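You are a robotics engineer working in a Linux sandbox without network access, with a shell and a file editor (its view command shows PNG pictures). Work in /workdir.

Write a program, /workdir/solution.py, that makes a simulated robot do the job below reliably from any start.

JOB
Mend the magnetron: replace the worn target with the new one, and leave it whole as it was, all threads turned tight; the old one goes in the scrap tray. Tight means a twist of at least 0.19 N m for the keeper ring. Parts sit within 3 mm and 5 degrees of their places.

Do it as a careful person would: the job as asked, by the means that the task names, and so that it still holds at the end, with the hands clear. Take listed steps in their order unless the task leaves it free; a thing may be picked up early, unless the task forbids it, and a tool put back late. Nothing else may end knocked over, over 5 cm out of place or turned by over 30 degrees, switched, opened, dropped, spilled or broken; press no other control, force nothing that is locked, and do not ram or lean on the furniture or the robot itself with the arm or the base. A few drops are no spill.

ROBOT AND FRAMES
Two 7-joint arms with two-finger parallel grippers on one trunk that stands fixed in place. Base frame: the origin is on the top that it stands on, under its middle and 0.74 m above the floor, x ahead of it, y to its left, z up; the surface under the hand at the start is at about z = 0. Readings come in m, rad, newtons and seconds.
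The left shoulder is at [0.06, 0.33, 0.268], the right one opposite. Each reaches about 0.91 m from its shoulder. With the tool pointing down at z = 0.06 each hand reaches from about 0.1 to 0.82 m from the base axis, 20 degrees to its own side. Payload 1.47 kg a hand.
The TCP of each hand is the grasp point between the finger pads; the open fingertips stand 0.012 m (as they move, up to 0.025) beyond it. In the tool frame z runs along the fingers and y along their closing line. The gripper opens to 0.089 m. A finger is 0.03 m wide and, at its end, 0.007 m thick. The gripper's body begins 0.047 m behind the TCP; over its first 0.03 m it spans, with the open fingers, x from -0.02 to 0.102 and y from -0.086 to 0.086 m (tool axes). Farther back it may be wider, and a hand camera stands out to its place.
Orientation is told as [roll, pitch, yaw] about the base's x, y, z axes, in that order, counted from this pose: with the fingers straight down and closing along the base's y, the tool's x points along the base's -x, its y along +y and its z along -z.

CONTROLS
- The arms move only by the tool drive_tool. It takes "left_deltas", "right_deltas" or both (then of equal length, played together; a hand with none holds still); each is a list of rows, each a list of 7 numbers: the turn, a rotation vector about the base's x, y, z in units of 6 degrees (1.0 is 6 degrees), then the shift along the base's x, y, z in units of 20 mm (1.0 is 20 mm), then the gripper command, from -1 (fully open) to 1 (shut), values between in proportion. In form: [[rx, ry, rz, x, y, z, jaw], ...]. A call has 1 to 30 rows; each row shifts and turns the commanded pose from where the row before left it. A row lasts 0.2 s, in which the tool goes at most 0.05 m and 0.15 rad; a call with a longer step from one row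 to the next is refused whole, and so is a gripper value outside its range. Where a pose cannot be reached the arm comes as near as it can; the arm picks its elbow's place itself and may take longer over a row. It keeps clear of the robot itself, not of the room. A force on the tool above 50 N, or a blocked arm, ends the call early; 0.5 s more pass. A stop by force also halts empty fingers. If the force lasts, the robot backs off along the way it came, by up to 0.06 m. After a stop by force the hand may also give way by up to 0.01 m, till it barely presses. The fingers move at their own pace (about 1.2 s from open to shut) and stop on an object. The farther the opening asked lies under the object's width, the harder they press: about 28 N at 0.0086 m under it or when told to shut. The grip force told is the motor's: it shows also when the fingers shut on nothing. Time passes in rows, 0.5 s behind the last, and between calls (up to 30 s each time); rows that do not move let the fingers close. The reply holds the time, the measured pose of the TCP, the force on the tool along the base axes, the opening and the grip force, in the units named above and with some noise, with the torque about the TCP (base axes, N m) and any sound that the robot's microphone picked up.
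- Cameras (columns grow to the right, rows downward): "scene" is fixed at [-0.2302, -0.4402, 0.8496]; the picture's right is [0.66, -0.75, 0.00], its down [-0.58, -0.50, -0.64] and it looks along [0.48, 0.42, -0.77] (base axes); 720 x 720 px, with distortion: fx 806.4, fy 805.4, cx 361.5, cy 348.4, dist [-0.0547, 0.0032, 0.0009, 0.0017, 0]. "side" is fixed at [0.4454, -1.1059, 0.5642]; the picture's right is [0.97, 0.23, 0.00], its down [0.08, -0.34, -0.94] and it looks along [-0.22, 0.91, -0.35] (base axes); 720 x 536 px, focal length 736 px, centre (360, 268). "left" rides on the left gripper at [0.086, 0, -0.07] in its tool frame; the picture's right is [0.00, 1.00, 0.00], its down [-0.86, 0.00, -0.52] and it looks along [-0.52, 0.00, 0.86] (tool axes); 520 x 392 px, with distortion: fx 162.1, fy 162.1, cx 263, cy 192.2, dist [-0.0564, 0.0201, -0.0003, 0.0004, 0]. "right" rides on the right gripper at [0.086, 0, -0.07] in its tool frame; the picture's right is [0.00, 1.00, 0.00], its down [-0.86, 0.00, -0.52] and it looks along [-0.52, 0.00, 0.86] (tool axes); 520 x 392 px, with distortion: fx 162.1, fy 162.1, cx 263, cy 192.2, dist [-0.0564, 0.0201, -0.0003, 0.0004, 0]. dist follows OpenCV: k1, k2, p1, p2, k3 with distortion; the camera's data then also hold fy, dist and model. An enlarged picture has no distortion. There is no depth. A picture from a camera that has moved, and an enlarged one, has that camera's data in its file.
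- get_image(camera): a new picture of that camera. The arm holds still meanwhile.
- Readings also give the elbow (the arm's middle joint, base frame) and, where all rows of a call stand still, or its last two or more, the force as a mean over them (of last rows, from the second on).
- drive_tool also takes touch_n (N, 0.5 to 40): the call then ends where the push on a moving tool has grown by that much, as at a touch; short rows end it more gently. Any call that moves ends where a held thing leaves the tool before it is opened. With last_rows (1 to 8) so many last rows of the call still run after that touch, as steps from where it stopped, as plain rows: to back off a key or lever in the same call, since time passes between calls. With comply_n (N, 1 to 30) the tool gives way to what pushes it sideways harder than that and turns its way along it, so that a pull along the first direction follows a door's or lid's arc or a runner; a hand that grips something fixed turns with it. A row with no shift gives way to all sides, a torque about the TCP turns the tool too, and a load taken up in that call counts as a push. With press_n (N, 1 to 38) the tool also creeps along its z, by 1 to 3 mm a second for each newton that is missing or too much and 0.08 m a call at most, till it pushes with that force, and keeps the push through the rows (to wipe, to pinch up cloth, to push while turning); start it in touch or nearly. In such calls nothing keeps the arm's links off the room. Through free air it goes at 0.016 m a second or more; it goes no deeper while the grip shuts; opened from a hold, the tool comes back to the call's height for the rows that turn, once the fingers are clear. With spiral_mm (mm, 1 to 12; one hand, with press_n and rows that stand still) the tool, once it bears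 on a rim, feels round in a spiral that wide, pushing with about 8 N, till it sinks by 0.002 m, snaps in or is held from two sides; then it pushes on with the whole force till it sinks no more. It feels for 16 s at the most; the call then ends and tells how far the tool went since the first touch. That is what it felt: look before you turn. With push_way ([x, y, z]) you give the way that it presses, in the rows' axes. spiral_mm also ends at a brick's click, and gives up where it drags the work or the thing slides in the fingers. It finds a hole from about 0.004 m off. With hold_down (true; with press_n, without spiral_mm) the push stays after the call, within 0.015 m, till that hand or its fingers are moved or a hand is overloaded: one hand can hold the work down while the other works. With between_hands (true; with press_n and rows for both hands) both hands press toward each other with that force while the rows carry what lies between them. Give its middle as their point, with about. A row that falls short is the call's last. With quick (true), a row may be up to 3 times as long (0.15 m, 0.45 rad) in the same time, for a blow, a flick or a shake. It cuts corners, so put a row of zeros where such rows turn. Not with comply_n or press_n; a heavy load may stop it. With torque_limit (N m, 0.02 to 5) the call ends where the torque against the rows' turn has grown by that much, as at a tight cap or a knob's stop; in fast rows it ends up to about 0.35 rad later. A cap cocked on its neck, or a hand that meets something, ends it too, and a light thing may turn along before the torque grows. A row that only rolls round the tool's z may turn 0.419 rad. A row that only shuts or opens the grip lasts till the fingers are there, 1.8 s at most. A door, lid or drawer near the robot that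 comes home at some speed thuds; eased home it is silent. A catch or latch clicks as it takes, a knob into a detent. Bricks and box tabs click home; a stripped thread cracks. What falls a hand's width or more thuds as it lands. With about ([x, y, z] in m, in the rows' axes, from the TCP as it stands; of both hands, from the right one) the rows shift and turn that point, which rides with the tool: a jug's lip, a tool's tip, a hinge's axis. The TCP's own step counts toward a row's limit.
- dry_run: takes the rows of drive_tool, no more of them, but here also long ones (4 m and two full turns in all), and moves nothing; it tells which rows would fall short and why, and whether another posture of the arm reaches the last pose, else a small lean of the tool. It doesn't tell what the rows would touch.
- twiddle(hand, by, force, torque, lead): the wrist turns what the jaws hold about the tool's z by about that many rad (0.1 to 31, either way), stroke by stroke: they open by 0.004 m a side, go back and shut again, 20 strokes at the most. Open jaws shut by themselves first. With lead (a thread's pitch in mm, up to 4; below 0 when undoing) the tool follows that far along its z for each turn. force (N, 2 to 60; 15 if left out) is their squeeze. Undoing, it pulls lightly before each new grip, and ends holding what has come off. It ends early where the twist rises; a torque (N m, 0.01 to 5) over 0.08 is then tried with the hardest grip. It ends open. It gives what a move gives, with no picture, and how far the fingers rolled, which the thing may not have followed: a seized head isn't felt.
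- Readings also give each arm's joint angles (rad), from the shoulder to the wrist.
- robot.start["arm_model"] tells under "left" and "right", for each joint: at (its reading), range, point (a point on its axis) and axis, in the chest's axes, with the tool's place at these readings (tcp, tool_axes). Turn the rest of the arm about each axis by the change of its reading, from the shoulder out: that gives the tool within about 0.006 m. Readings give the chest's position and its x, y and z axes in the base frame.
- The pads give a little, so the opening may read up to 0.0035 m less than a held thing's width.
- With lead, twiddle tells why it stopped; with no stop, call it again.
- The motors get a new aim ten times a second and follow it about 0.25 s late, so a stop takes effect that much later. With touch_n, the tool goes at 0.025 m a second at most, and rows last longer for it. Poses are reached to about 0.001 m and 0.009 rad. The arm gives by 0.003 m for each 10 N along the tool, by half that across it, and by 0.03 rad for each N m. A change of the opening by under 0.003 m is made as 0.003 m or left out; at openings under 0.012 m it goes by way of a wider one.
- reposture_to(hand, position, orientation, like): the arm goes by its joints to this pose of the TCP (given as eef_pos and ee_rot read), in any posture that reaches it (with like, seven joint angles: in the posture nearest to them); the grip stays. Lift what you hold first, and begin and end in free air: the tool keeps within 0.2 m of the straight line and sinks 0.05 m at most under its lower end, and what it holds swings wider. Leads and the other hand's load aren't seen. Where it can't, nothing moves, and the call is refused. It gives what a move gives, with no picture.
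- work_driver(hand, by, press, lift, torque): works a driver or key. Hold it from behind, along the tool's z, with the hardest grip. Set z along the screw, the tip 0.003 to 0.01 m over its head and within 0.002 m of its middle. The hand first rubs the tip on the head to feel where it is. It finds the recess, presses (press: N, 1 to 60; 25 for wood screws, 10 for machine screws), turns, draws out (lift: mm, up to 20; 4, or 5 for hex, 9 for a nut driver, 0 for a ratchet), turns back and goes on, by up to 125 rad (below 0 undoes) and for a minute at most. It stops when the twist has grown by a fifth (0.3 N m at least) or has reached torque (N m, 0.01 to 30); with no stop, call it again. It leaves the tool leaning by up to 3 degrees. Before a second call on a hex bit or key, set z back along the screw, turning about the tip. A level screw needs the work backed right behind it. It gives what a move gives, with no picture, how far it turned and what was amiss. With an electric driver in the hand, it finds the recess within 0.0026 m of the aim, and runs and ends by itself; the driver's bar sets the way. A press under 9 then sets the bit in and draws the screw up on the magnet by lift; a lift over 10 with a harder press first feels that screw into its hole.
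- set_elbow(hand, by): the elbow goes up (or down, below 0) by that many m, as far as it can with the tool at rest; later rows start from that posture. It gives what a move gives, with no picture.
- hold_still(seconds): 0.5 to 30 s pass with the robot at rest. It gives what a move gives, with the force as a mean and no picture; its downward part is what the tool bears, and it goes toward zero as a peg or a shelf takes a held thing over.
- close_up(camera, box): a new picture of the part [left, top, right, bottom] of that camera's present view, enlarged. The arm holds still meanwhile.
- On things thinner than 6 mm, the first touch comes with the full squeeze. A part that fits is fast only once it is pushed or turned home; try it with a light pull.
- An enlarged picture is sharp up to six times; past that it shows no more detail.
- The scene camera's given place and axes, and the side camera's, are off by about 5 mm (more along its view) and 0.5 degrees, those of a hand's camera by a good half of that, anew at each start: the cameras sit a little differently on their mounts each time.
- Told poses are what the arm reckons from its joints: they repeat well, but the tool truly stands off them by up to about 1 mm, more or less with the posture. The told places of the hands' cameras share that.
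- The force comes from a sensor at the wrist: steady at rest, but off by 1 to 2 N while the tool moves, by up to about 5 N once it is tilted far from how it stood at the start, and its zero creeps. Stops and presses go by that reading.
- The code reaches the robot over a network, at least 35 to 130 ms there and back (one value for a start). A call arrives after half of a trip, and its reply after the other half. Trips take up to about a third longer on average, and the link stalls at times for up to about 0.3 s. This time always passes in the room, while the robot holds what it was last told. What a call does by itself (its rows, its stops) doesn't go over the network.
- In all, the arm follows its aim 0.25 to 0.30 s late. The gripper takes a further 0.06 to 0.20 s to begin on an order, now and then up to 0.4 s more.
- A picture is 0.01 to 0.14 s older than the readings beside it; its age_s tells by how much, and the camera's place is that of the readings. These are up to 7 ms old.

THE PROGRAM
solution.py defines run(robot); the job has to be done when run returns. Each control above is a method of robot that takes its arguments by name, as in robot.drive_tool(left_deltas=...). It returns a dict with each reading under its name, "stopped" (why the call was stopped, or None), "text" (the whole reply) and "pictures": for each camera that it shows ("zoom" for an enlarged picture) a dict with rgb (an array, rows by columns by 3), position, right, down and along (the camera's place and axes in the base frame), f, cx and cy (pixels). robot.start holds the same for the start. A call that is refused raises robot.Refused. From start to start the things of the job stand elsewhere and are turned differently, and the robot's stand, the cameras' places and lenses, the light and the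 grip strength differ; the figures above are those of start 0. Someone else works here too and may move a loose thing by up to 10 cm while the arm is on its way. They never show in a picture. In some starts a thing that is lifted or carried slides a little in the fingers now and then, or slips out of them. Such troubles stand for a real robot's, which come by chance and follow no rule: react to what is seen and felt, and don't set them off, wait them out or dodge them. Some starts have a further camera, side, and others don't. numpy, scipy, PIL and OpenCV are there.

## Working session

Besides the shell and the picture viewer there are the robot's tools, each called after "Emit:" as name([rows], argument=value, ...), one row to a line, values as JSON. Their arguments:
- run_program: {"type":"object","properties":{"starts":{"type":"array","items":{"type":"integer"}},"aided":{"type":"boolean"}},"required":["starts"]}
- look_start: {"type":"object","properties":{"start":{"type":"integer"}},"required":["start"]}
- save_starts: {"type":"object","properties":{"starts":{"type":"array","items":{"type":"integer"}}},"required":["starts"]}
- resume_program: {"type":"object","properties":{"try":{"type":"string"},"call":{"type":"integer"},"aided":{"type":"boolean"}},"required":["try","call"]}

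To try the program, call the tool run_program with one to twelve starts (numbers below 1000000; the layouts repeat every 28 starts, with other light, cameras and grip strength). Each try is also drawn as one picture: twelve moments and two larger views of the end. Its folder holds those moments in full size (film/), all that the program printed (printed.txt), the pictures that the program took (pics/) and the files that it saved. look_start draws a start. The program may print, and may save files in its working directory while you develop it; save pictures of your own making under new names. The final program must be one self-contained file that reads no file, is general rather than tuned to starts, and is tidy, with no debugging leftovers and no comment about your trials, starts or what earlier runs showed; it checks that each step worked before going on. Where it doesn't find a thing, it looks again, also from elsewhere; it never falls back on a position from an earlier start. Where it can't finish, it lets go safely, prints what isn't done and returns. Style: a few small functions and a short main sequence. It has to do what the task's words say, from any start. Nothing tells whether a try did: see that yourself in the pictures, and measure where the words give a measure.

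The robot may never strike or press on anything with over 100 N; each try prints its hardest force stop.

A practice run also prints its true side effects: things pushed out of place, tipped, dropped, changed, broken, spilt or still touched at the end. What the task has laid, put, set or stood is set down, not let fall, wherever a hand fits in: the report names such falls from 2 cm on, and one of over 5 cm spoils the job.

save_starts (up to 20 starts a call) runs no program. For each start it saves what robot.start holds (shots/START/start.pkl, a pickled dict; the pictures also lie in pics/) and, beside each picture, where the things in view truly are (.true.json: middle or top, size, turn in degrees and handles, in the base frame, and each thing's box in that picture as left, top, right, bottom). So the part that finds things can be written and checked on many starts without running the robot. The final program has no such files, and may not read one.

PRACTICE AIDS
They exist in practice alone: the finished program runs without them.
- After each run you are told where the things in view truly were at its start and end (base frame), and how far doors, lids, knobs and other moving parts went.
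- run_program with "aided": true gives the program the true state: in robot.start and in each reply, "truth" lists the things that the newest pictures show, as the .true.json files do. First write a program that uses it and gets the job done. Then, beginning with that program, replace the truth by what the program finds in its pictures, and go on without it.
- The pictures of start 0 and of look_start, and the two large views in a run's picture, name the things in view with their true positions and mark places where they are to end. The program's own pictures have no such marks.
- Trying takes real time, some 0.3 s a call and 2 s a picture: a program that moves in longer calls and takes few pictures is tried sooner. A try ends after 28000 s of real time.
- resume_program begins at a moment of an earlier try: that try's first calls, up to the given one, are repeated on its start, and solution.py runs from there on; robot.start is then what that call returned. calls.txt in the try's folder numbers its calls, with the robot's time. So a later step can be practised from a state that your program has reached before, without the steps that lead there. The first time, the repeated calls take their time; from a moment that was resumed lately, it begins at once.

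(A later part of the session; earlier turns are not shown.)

```bash
cd /workdir && ls && wc -l src/*.py s2/*.py v/*.py
```

```text
__pycache__
build.sh
dv.py
exp.py
ik.py
last.sh
lay.py
lib.py
mont.py
my
pics
rmap.py
runs
s2
shots
show.py
solution.py
src
start0
summ.py
t_mask.py
tile.py
v
   57 src/a_head.py
  234 src/b_hand.py
   67 src/c_bench.py
   17 src/d_truth.py
  321 src/e_aided.py
  100 s2/a_head.py
   59 s2/b_shapes.py
  114 s2/c_sight.py
   21 v/cal1.py
   39 v/cal2.py
   29 v/d2.py
   55 v/edges.py
   24 v/look1.py
   47 v/prof.py
   68 v/prof2.py
   40 v/tomo.py
 1292 total
```

```bash
cd /workdir && cat s2/a_head.py s2/b_shapes.py s2/c_sight.py
```

```text
"""Replace the worn target of a magnetron.

One arm does the work and its hand camera finds the things by their edges.
Every grasp and every fit begins with a close look and ends with a check.
Lengths are in m and angles in rad, except that shapes are drawn in mm.
"""
from dataclasses import dataclass, field
from itertools import product

import cv2
import numpy as np
from scipy import ndimage
from scipy.optimize import least_squares
from scipy.spatial.transform import Rotation

TAU = 2 * np.pi
UP = np.array([0.0, 0.0, 1.0])


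class Failure(Exception):
    """The job cannot be finished."""


class Mishap(Exception):
    """A step went wrong in a way that a new attempt can mend."""


# --------------------------------------------------------------------- geometry

def unit(v):
    return v / np.maximum(np.linalg.norm(v, axis=-1, keepdims=True), 1e-12)


def wrap(angle):
    return (angle + np.pi) % TAU - np.pi


def heading(angle):
    return np.stack([np.cos(angle), np.sin(angle), np.zeros_like(angle)], axis=-1)


def bearing(v):
    return np.arctan2(v[..., 1], v[..., 0])


def rotation(vector):
    return Rotation.from_rotvec(vector).as_matrix()


def at_height(point, z):
    return np.array([point[0], point[1], z])


def apart(a, b):
    """Horizontal distance."""
    return np.linalg.norm(np.asarray(a)[..., :2] - np.asarray(b)[..., :2], axis=-1)


def around(count):
    return np.arange(count) * TAU / count


def steps(half, step):
    return np.arange(-half, half + step / 2, step)


def lattice(xs, ys, zs=(0.0,)):
    return np.stack(np.meshgrid(xs, ys, zs, indexing="ij"), axis=-1).reshape(-1, 3)


@dataclass
class Frame:
    """Where a rigid thing is and how it is turned."""
    position: np.ndarray
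    axes: np.ndarray = field(default_factory=lambda: np.eye(3))

    def __matmul__(self, inner):
        return Frame(self.place(inner.position), self.axes @ inner.axes)

    def place(self, points):
        return self.position + points @ self.axes.T

    def local(self, points):
        return (points - self.position) @ self.axes

    def seen_from(self, outer):
        return Frame(outer.local(self.position), outer.axes.T @ self.axes)

    def nudged(self, shift, turn=(0.0, 0.0, 0.0)):
        return Frame(self.position + shift, rotation(turn) @ self.axes)

    @property
    def tilt(self):
        return np.arccos(np.clip(self.axes[2, 2], -1, 1))

    @property
    def turn(self):
        return np.arctan2(self.axes[1, 0] - self.axes[0, 1], self.axes[0, 0] + self.axes[1, 1])


# ----------------------------------------------------------------------- shapes

class Shape:
    """A rigid body: points on its edges, the edges' directions, and a test for its inside."""

    def __init__(self, points, tangents, contains):
        self.points, self.tangents, self.contains = points, tangents, contains

    def __add__(self, other):
        return Shape(np.vstack([self.points, other.points]), np.vstack([self.tangents, other.tangents]),
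                     lambda p: self.contains(p) | other.contains(p))

    def moved(self, x=0.0, y=0.0, z=0.0):
        shift = np.array([x, y, z]) / 1000
        return Shape(self.points + shift, self.tangents, lambda p: self.contains(p - shift))

    def plain(self):
        """The same body as a thing that only hides others."""
        return Shape(self.points[:0], self.tangents[:0], self.contains)

    def edges(self, frame, eye):
        """The edges that can be seen from the eye, in the body's own axes."""
        rays = unit(frame.local(eye) - self.points)
        depths = np.cumsum(np.geomspace(0.0006, 0.004, 60))[:, None, None]
        seen = ~self.contains(self.points + depths * rays).any(axis=0)
        return self.points[seen], self.tangents[seen]


def turned(*profile, count=48):
    """A body turned about z from a closed profile of (radius, z) corners."""
    profile = np.array(profile, dtype=float)
    low = profile[:, 1].min() - 1
    section = np.zeros((int(10 * np.ptp(profile[:, 1])) + 20, int(10 * profile[:, 0].max()) + 10), np.uint8)
    cv2.fillPoly(section, [np.int32(np.round(10 * (profile - (0, low))))], 1)
    section = cv2.erode(section, np.ones((3, 3), np.uint8)).astype(bool)

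    def contains(p):
        row = np.clip(1e4 * p[..., 2] - 10 * low, 0, section.shape[0] - 1)
        column = np.minimum(1e4 * np.hypot(p[..., 0], p[..., 1]), section.shape[1] - 1)
        return section[row.astype(int), column.astype(int)]

    circles = [(r * heading(around(count)) + z * UP) / 1000 for r, z in profile if r > 0]
    return Shape(np.vstack(circles), np.tile(heading(around(count) + TAU / 4), (len(circles), 1)), contains)


def disc(radius, bottom, top, count=48):
    return turned((0, bottom), (radius, bottom), (radius, top), (0, top), count=count)


def block(xs, ys, zs, spacing=5):
    """A box with its level edges."""
    low, high = np.array([xs, ys, zs], dtype=float).T
    along_x = lattice(np.arange(low[0] + spacing / 2, high[0], spacing), ys, zs)
    along_y = lattice(xs, np.arange(low[1] + spacing / 2, high[1], spacing), zs)
    tangents = np.repeat(np.eye(3)[:2], [len(along_x), len(along_y)], axis=0)
    return Shape(np.vstack([along_x, along_y]) / 1000, tangents,
                 lambda p: np.all((1000 * p > low + 0.1) & (1000 * p < high - 0.1), axis=-1))


# --------------------------------------------------------------------- pictures

def sample(image, pixels):
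    """The image's values at pixels (..., 2), interpolated."""
    flat = np.clip(pixels, -9, 9999).astype(np.float32).reshape(-1, 2)
    padded = np.resize(flat, (len(flat) // 1024 + 1, 1024, 2))
    values = cv2.remap(image, padded, None, cv2.INTER_LINEAR, borderMode=cv2.BORDER_REPLICATE)
    return values.reshape((-1,) + image.shape[2:])[:len(flat)].reshape(pixels.shape[:-1] + image.shape[2:])


class View:
    """A picture and the camera that took it; the mount error corrects the camera's told place."""

    def __init__(self, picture, mount_error=np.zeros(6)):
        self.rgb = np.asarray(picture["rgb"], dtype=np.float32)
        self.told = Frame(np.array(picture["position"], dtype=float),
                          np.array([picture["right"], picture["down"], picture["along"]], dtype=float).T)
        self.focal = np.array([picture["f"], picture.get("fy", picture["f"])])
        self.centre = np.array([picture["cx"], picture["cy"]])
        self.dist = picture.get("dist")
        self.gradients = {}
        self.correct(mount_error)

    def correct(self, mount_error):
        self.camera = self.told @ Frame(mount_error[:3], rotation(mount_error[3:]))

    def project(self, points):
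        local = self.camera.local(points)
        xy = local[..., :2] / np.maximum(local[..., 2:], 1e-3)
        if self.dist is not None:
            r2 = np.minimum(np.sum(xy ** 2, axis=-1, keepdims=True), 9.0)
            xy = xy * (1 + self.dist[0] * r2 + self.dist[1] * r2 ** 2)
        return xy * self.focal + self.centre

    def inside(self, pixels):
        height, width = self.rgb.shape[:2]
        return (abs(pixels[..., 0] - width / 2) < width / 2 - 4) & (abs(pixels[..., 1] - height / 2) < height / 2 - 4)

    def outline(self, points, tangents):
        """Pixels of edge points, and the edges' normals in the picture."""
        pixels = self.project(points)
        return pixels, unit(self.project(points + 1e-4 * tangents) - pixels)[..., ::-1] * (1, -1)

    def contrast(self, pixels, normals, blur):
        """How clearly the picture shows an edge with this normal at these pixels, from 0 to 1."""
        if blur not in self.gradients:
            logs = cv2.GaussianBlur(np.log(self.rgb + 20), (0, 0), blur)
            gx, gy = (cv2.Sobel(logs, -1, *order, scale=blur / 8) for order in ((1, 0), (0, 1)))
            self.gradients[blur] = np.stack([np.sum(g, axis=-1) for g in (gx * gx, gx * gy, gy * gy)], axis=-1)
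        xx, xy, yy = np.moveaxis(sample(self.gradients[blur], pixels), -1, 0)
        nx, ny = np.moveaxis(normals.astype(np.float32), -1, 0)
        across = np.maximum(nx * nx * xx + 2 * nx * ny * xy + ny * ny * yy, 0)
        strength = np.maximum(np.sqrt(across) - 2 * np.sqrt(np.maximum(xx + yy - across, 0)), 0)
        return self.inside(pixels) * strength / (strength + 0.025)

    def nearest_edges(self, pixels, normals, reach):
        """The best edge within reach along each normal: how far off it is, and its contrast."""
        offsets = steps(reach + 0.5, 0.5)
        line = self.contrast(pixels[:, None] + offsets[:, None] * normals[:, None], normals[:, None], 1.0)
        before, here, after = line[:, :-2], line[:, 1:-1], line[:, 2:]
        peaks = here * ((here > before) & (here >= after) & (here > 0.2))
        exact = offsets[1:-1] + 0.25 * (before - after) / np.minimum(before - 2 * here + after, -1e-6)
        best = np.arange(len(line)), np.argmax(peaks * np.exp(-(offsets[1:-1] / (0.6 * reach)) ** 2), axis=1)
        return np.where(peaks[best] > 0, exact[best], 0), peaks[best]


def match_edges(layout, spread, reaches):
    """Adjust parameters, each free by about its spread, until the model's edges lie on the pictures'.

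    layout(parameters) gives (view, points, tangents) for each picture.
    Returns the parameters and the share of the edges that were found.
    """
    def misses(x):
        gaps = [weights * np.sum((view.project(points) - pixels) * normals, axis=-1)
                for (view, points, _), (pixels, normals, weights) in zip(layout(x * spread), targets)]
        return np.concatenate(gaps + [0.3 * x])

    x = np.zeros(len(spread))
    for reach in reaches:
        targets = []
        for view, points, tangents in layout(x * spread):
            pixels, normals = view.outline(points, tangents)
            offsets, weights = view.nearest_edges(pixels, normals, reach)
            targets.append((pixels + offsets[:, None] * normals, normals, weights))
        fit = least_squares(misses, x, loss="cauchy", f_scale=reach / 6, max_nfev=6)
        x = fit.x
    weights = np.concatenate([target[2] for target in targets])
    return x * spread, np.mean(abs(fit.fun[:len(weights)]) < weights)


def scan(shape, frame, shifts, views, blur):
    """How well the pictures show the shape at each of the shifts from the frame."""
    total = np.zeros(len(shifts))
    for view in views:
        points, tangents = shape.edges(frame, view.camera.position)
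        points, tangents = frame.place(points), tangents @ frame.axes.T
        if len(shifts) > 500:
            points, tangents = (a[::len(a) // 100 + 1] for a in (points, tangents))
        total += view.contrast(*view.outline(points + shifts[:, None], tangents), blur).mean(axis=1)
    return total / len(views)


def refine(shape, frame, views, spread, reaches=(6, 4, 3, 2.5)):
    """The shape's exact frame, given a near one, and the share of its edges that were found."""
    seen = [(view, *shape.edges(frame, view.camera.position)) for view in views]

    def layout(step):
        moved = frame.nudged(step[:3], step[3:])
        return [(view, moved.place(points), tangents @ moved.axes.T) for view, points, tangents in seen]

    step, support = match_edges(layout, np.array(spread), reaches)
    return frame.nudged(step[:3], step[3:]), support
```

```bash
cd /workdir && cat src/a_head.py src/b_hand.py src/c_bench.py src/d_truth.py
```

```text
"""Replace the worn target of a magnetron.

The hand cameras find the things; every grasp and every fit is preceded by a
close look and followed by a check.  Lengths are in m, angles in rad.
"""
from dataclasses import dataclass, field

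import cv2
import numpy as np
from scipy import ndimage
from scipy.optimize import least_squares
from scipy.spatial.transform import Rotation

TAU = 2 * np.pi
UP = np.array([0.0, 0.0, 1.0])
POINTING_DOWN = np.diag([-1.0, 1.0, -1.0])
FULL_OPENING = 0.089
TRAVEL_HEIGHT = 0.175


class Failure(Exception):
    """The job cannot be finished."""


class Retry(Exception):
    """A step went wrong in a way that a new attempt can mend."""


def unit(v):
    return v / np.linalg.norm(v, axis=-1, keepdims=True)


def wrap(angle):
    return (angle + np.pi) % TAU - np.pi


def heading(angle):
    return np.stack([np.cos(angle), np.sin(angle), np.zeros_like(angle)], axis=-1)


def bearing(v):
    return np.arctan2(v[1], v[0])


def rotation(vector):
    return Rotation.from_rotvec(vector).as_matrix()


def at_height(point, z):
    return np.array([point[0], point[1], z])


def apart(a, b):
    """Horizontal distance."""
    return np.linalg.norm(np.asarray(a)[..., :2] - np.asarray(b)[..., :2], axis=-1)


# --------------------------------------------------------------------- pictures

class View:
    """A picture and the camera that took it."""

    def __init__(self, picture, position, axes):
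        self.rgb = np.asarray(picture["rgb"], dtype=np.float32)
        self.position, self.axes = position, axes
        self.focal = np.array([picture["f"], picture.get("fy", picture["f"])])
        self.centre = np.array([picture["cx"], picture["cy"]])
        self.dist = picture.get("dist")

    def project(self, points):
        local = (np.asarray(points) - self.position) @ self.axes
        xy = local[..., :2] / np.maximum(local[..., 2:], 1e-3)
        if self.dist is not None:
            r2 = np.minimum(np.sum(xy ** 2, axis=-1, keepdims=True), 9.0)
            xy = xy * (1 + self.dist[0] * r2 + self.dist[1] * r2 ** 2)
        return xy * self.focal + self.centre

    def inside(self, pixels, margin=1):
        height, width = self.rgb.shape[:2]
        return np.all((pixels >= margin) & (pixels <= np.array([width, height]) - 1 - margin), axis=-1)


def sample(image, pixels):
    """The image's values at pixels (..., 2), interpolated."""
    flat = np.clip(pixels, -9, 9999).astype(np.float32).reshape(-1, 2)
    padded = np.resize(flat, (len(flat) // 512 + 1, 512, 2))
    values = cv2.remap(image, padded, None, cv2.INTER_LINEAR, borderMode=cv2.BORDER_REPLICATE)
    return values.reshape((-1,) + image.shape[2:])[:len(flat)].reshape(pixels.shape[:-1] + image.shape[2:])


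# ------------------------------------------------------------------------ hands

def tip_length(opening):
    """How far the fingertips stand beyond the TCP; the fingers swing on 55 mm links."""
    return np.sqrt(0.055 ** 2 - (opening / 2 - 0.009) ** 2) - 0.030


@dataclass
class Pose:
    """A tool pose. The yaw is not wrapped; the lean is a rotation vector in tool axes."""
    position: np.ndarray
    yaw: float
    lean: np.ndarray = field(default_factory=lambda: np.zeros(3))

    @property
    def axes(self):
        return rotation(UP * self.yaw) @ POINTING_DOWN @ rotation(self.lean)

    @staticmethod
    def of(position, axes, yaw_near):
        turn = axes @ POINTING_DOWN
        yaw = np.arctan2(turn[1, 0] - turn[0, 1], turn[0, 0] + turn[1, 1])
        level = Pose(position, yaw_near + wrap(yaw - yaw_near))
        return Pose(position, level.yaw, Rotation.from_matrix(level.axes.T @ axes).as_rotvec())

    def shifted(self, shift, turn=0.0):
        return Pose(self.position + shift, self.yaw + turn, self.lean)

    def at(self, z):
        return Pose(at_height(self.position, z), self.yaw, self.lean)

    def toward(self, goal, share):
        return Pose(self.position + share * (goal.position - self.position),
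                    self.yaw + share * (goal.yaw - self.yaw), self.lean + share * (goal.lean - self.lean))


class Hand:
    """One arm with its gripper and camera."""

    def __init__(self, robot, name):
        self.robot, self.name, self.reply = robot, name, robot.start
        self.side = 1 if name == "left" else -1
        self.shoulder = at_height(robot.start["arm_model"][name]["point"][0], 0.0)
        self.opening, self.loaded, self.sounds = FULL_OPENING, False, ""
        self.aim = self.pose
        self.lens = robot.start["pictures"][name]
        position, axes = self.told_camera(self.lens)
        self.mount = self.pose.axes.T @ (position - self.position), self.pose.axes.T @ axes
        self.mount_error = np.zeros(6)

    def reading(self, key):
        return np.array(self.reply[f"{self.name}_{key}"], dtype=float)

    @property
    def position(self):
        return self.reading("eef_pos")

    @property
    def width(self):
        return float(self.reading("width"))

    @property
    def pose(self):
        axes = Rotation.from_euler("xyz", self.reading("ee_rot")).as_matrix() @ POINTING_DOWN
        roll = self.side * self.reading("joint angles")[6]
        return Pose.of(self.position, axes, bearing(self.position - self.shoulder) + np.pi + roll)

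    def stance(self, position, yaw):
        """The pose at this place with the yaw counted so that the wrist need not pass its stop."""
        outward = bearing(position - self.shoulder)
        return Pose(np.array(position, dtype=float), outward + (yaw - outward) % TAU)

    # Moving

    def rows(self, poses):
        jaw = float(np.clip(1 - 2 * self.opening / FULL_OPENING, -1, 1))
        rows = []
        for a, b in zip([self.aim] + poses, poses):
            turn = Rotation.from_matrix(b.axes @ a.axes.T).as_rotvec() / np.radians(6)
            shift = (np.round(b.position, 4) - np.round(a.position, 4)) / 0.02
            rows.append([*map(float, turn), *map(float, shift), jaw])
        return {f"{self.name}_deltas": rows}

    def drive(self, poses, **options):
        """Run through the poses. Returns False if the move was stopped on the way."""
        for first in range(0, len(poses), 30):
            chunk = poses[first:first + 30]
            self.reply = self.robot.drive_tool(**self.rows(chunk), **options)
            trace(self, options)
            self.sounds += self.reply["text"]
            stopped = self.reply["stopped"]
            if stopped or "press_n" in options or "out of reach" in self.reply["text"]:
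                self.aim = self.pose if "press_n" not in options else self.aim.at(self.position[2])
                if self.loaded and "left the tool" in str(stopped):
                    raise Retry("the part left the fingers")
                return False
            self.aim = chunk[-1]
        return True

    def move(self, goal, speed=0.1, turn_speed=0.7, **options):
        """Go to the goal in a straight line."""
        return self.drive(line(self.aim, goal, speed / 5, turn_speed / 5), **options)

    def feel_down(self, z, speed=0.008, force=3.0):
        """Go down to z, or until the tool touches something. Returns True at a touch."""
        before = self.aim
        if self.move(before.at(z), speed, touch_n=force):
            return False
        self.aim = before.at(self.position[2])
        return True

    def settle(self, goal, tolerance=0.0004):
        """Nudge the aim until the measured pose is at the goal; the joints move in small steps."""
        for _ in range(4):
            miss = goal.position - self.position
            if np.linalg.norm(miss[:2]) < tolerance and abs(miss[2]) < 2 * tolerance:
                break
            self.drive([self.aim.shifted(miss * (1.0 if np.linalg.norm(miss) > 0.001 else 0.6))] * 2)

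    def route(self, goal, height):
        """Corners of the way to the goal: up, across around the shoulder, down."""
        height = max(height, goal.position[2])
        start, end = self.aim.at(max(height, self.aim.position[2])), goal.at(height)
        corners = []
        for share in np.linspace(0, 1, 7):
            pose = start.toward(end, share)
            least = min(0.24, np.interp(share, [0, 1], [apart(p.position, self.shoulder) for p in (start, end)]))
            outward = at_height(pose.position, 0) - self.shoulder
            span = np.linalg.norm(outward)
            corners.append(pose.shifted(unit(outward) * (max(span, least) - span)))
        return corners + [goal]

    def raise_elbow(self):
        """Keep the elbow over the line from shoulder to hand, where it is out of the way."""
        if abs(self.reading("joint angles")[4]) > 0.2:
            self.reply = self.robot.set_elbow(hand=self.name, by=0.3)

    def reaches(self, poses):
        try:
            return "every row is in reach" in self.robot.dry_run(**self.rows(poses))["text"]
        except self.robot.Refused:
            return False

    def travel(self, goal, height=TRAVEL_HEIGHT):
        *corners, goal = self.route(goal, height)
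        for leg in (corners, [goal]):
            poses = [p for a, b in zip([self.aim] + leg, leg) for p in line(a, b, 0.022, 0.14)]
            if not self.drive(poses) and np.linalg.norm(self.position - leg[-1].position) > 0.004:
                raise Retry("the arm did not get there")
            if leg is corners:
                self.raise_elbow()

    def grip(self, opening):
        self.opening, self.loaded = min(opening, FULL_OPENING), False
        self.drive([self.aim] * 2)
        return self.width

    def force(self):
        self.reply = self.robot.hold_still(seconds=0.5)
        return self.reading("ft_force")

    def heard(self, sound):
        return sound in self.sounds

    # Looking

    @staticmethod
    def told_camera(picture):
        axes = np.array([picture["right"], picture["down"], picture["along"]], dtype=float).T
        return np.array(picture["position"], dtype=float), axes

    def view(self, picture):
        position, axes = self.told_camera(picture)
        return View(picture, position + axes @ self.mount_error[:3], axes @ rotation(self.mount_error[3:]))

    def look(self):
        reply = self.robot.get_image(camera=self.name)
        note_truth(self, reply)
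        return self.view(reply["pictures"][self.name])

    def look_closely(self, point, radius):
        """An enlarged picture of what lies within the radius of the point."""
        pose = self.pose
        whole = View(self.lens, pose.position + pose.axes @ self.mount[0], pose.axes @ self.mount[1])
        ball = np.asarray(point) + radius * unit(np.array(list(np.ndindex(3, 3, 3))) - 1.001)
        pixels = whole.project(ball)
        size = np.array(whole.rgb.shape[1::-1])
        box = size * np.clip(np.max(np.ptp(pixels, axis=0) / size), 1 / 6, 1)
        corner = np.clip((pixels.min(axis=0) + pixels.max(axis=0) - box) / 2, 0, size - box)
        reply = self.robot.close_up(camera=self.name, box=[int(v) for v in (*corner, *(corner + box))])
        note_truth(self, reply)
        return self.view(reply["pictures"]["zoom"])


def line(start, goal, step, turn_step):
    """Evenly spaced poses from start (left out) to goal."""
    turn = abs(goal.yaw - start.yaw) + np.linalg.norm(goal.lean - start.lean)
    count = int(np.ceil(max(np.linalg.norm(goal.position - start.position) / step, turn / turn_step) - 1e-6))
    return [start.toward(goal, (k + 1) / count) for k in range(count)]


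# -------------------------------------------------------------------- the bench

CELL = 0.005
GRID = np.stack(np.meshgrid(np.arange(-0.05, 0.70, CELL), np.arange(-0.80, 0.80, CELL), [0.0],
                            indexing="ij"), axis=-1)[:, :, 0]


def on_grid(layer, points):
    """The values of a map of the bench under the points."""
    index = (np.asarray(points)[..., :2] - GRID[0, 0, :2]) / CELL
    return sample(layer.astype(np.float32), index[..., ::-1])


def tints(view):
    """Log colour ratios (red to green, blue to green) and log brightness."""
    logs = np.log(cv2.GaussianBlur(view.rgb, (0, 0), 0.8) + 8)
    return np.stack([logs[..., 0] - logs[..., 1], logs[..., 2] - logs[..., 1], logs[..., 1]], axis=-1)


def bare_top(view):
    """Where a whole picture shows the blue top; the white gripper body tells the colour cast."""
    tint = tints(view)
    tint[..., :2] -= np.median(tint[-40:, 180:340, :2], axis=(0, 1))
    blue = tint[..., 1] - tint[..., 0]
    if np.mean(blue > 0.2) < 0.02:
        return np.zeros(blue.shape, bool)
    usual = np.median(tint[blue > 0.2], axis=0)
    hue = np.arctan2(tint[..., 1], -tint[..., 0]) - np.arctan2(usual[1], -usual[0])
    bright = tint[..., 2] - usual[2]
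    return (blue > 0.3 * (usual[1] - usual[0])) & (abs(hue) < 0.4) & (bright > -0.7)


def free_cells(views):
    free = np.zeros(GRID.shape[:2], bool)
    for view in views:
        pixels = view.project(GRID)
        near = apart(GRID, view.position) < 1.6 * view.position[2]
        free |= near & view.inside(pixels) & (sample(bare_top(view).astype(np.float32), pixels) > 0.9)
    return ndimage.binary_closing(ndimage.binary_opening(free))


def signed_distance(blocked):
    return CELL * (ndimage.distance_transform_edt(~blocked) - ndimage.distance_transform_edt(blocked))


def hand_outline(opening):
    """Points on the underside of fingers, links, body and camera: tool x, y and height over the TCP."""
    tip, half = tip_length(opening), opening / 2
    points = [(x, s * (half + out), height - tip) for s in (-1, 1)
              for wide, out, height in ((0.015, 0.002, 0), (0.015, 0.008, 0), (0.018, 0.02, 0.036),
                                        (0.02, 0.031, 0.045), (0.02, 0.042, 0.053))
              for x in (-wide, 0, wide)]
    points += [(x, y, 0.047) for x in (-0.02, 0.02) for y in np.linspace(-0.06, 0.06, 9)]
    points += [(x, y, 0.075) for x in (-0.04, 0.04) for y in np.linspace(-0.05, 0.05, 7)]
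    points += [(x, y, 0.047) for x in np.linspace(0.035, 0.102, 6) for y in (-0.024, 0, 0.024)]
    return np.array(points)


def clearance(pose, opening, pillars):
    """The least gap between the hand and upright cylinders (x, y, radius, top)."""
    outline = hand_outline(opening)
    points = pose.position + (outline * (1, 1, -1)) @ pose.axes.T
    pillars = np.array(pillars)[:, None]
    gaps = np.maximum(apart(points, pillars) - pillars[..., 2], points[:, 2] - pillars[..., 3])
    return gaps.min(), points


# ---- development aids
TRUTH = {}
def trace(hand, options):
    r = hand.reply; h = hand.name
    extra = [l for l in r['text'].split('\n') if not l.startswith(('clock', 'left_', 'right_', 'chest', 'left joints', 'right joints', 'stops so far'))]
    print(f"   {r['clock']} {h[0]} p={r[h+'_eef_pos']} r={r[h+'_ee_rot']} F={r[h+'_ft_force']} T={r[h+'_torque']} w={r[h+'_width']} g={r[h+'_finger_force']}", *[f'{k}={v}' for k, v in options.items()], ' | '.join(extra)[:150])
def note_truth(hand, reply):
    for t in reply.get('truth') or []:
        TRUTH[t['name']] = t
    TRUTH['seen'] = [t['name'] for t in reply.get('truth') or []]
    import pickle, os
    n = TRUTH['n'] = TRUTH.get('n', 0) + 1
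    pic = list(reply['pictures'].values())[0]
    os.makedirs('data', exist_ok=True)
    pickle.dump(dict(picture=pic, truth=reply.get('truth'), hand=hand.name, position=hand.position, axes=hand.pose.axes, width=hand.width, tag=TRUTH.get('tag'), mount_error=hand.mount_error), open(f'data/{n:03d}.pkl', 'wb'))
def tag(*words):
    TRUTH['tag'] = ' '.join(map(str, words)); print('==', TRUTH['tag'], f"(pic {TRUTH.get('n', 0) + 1})")
```

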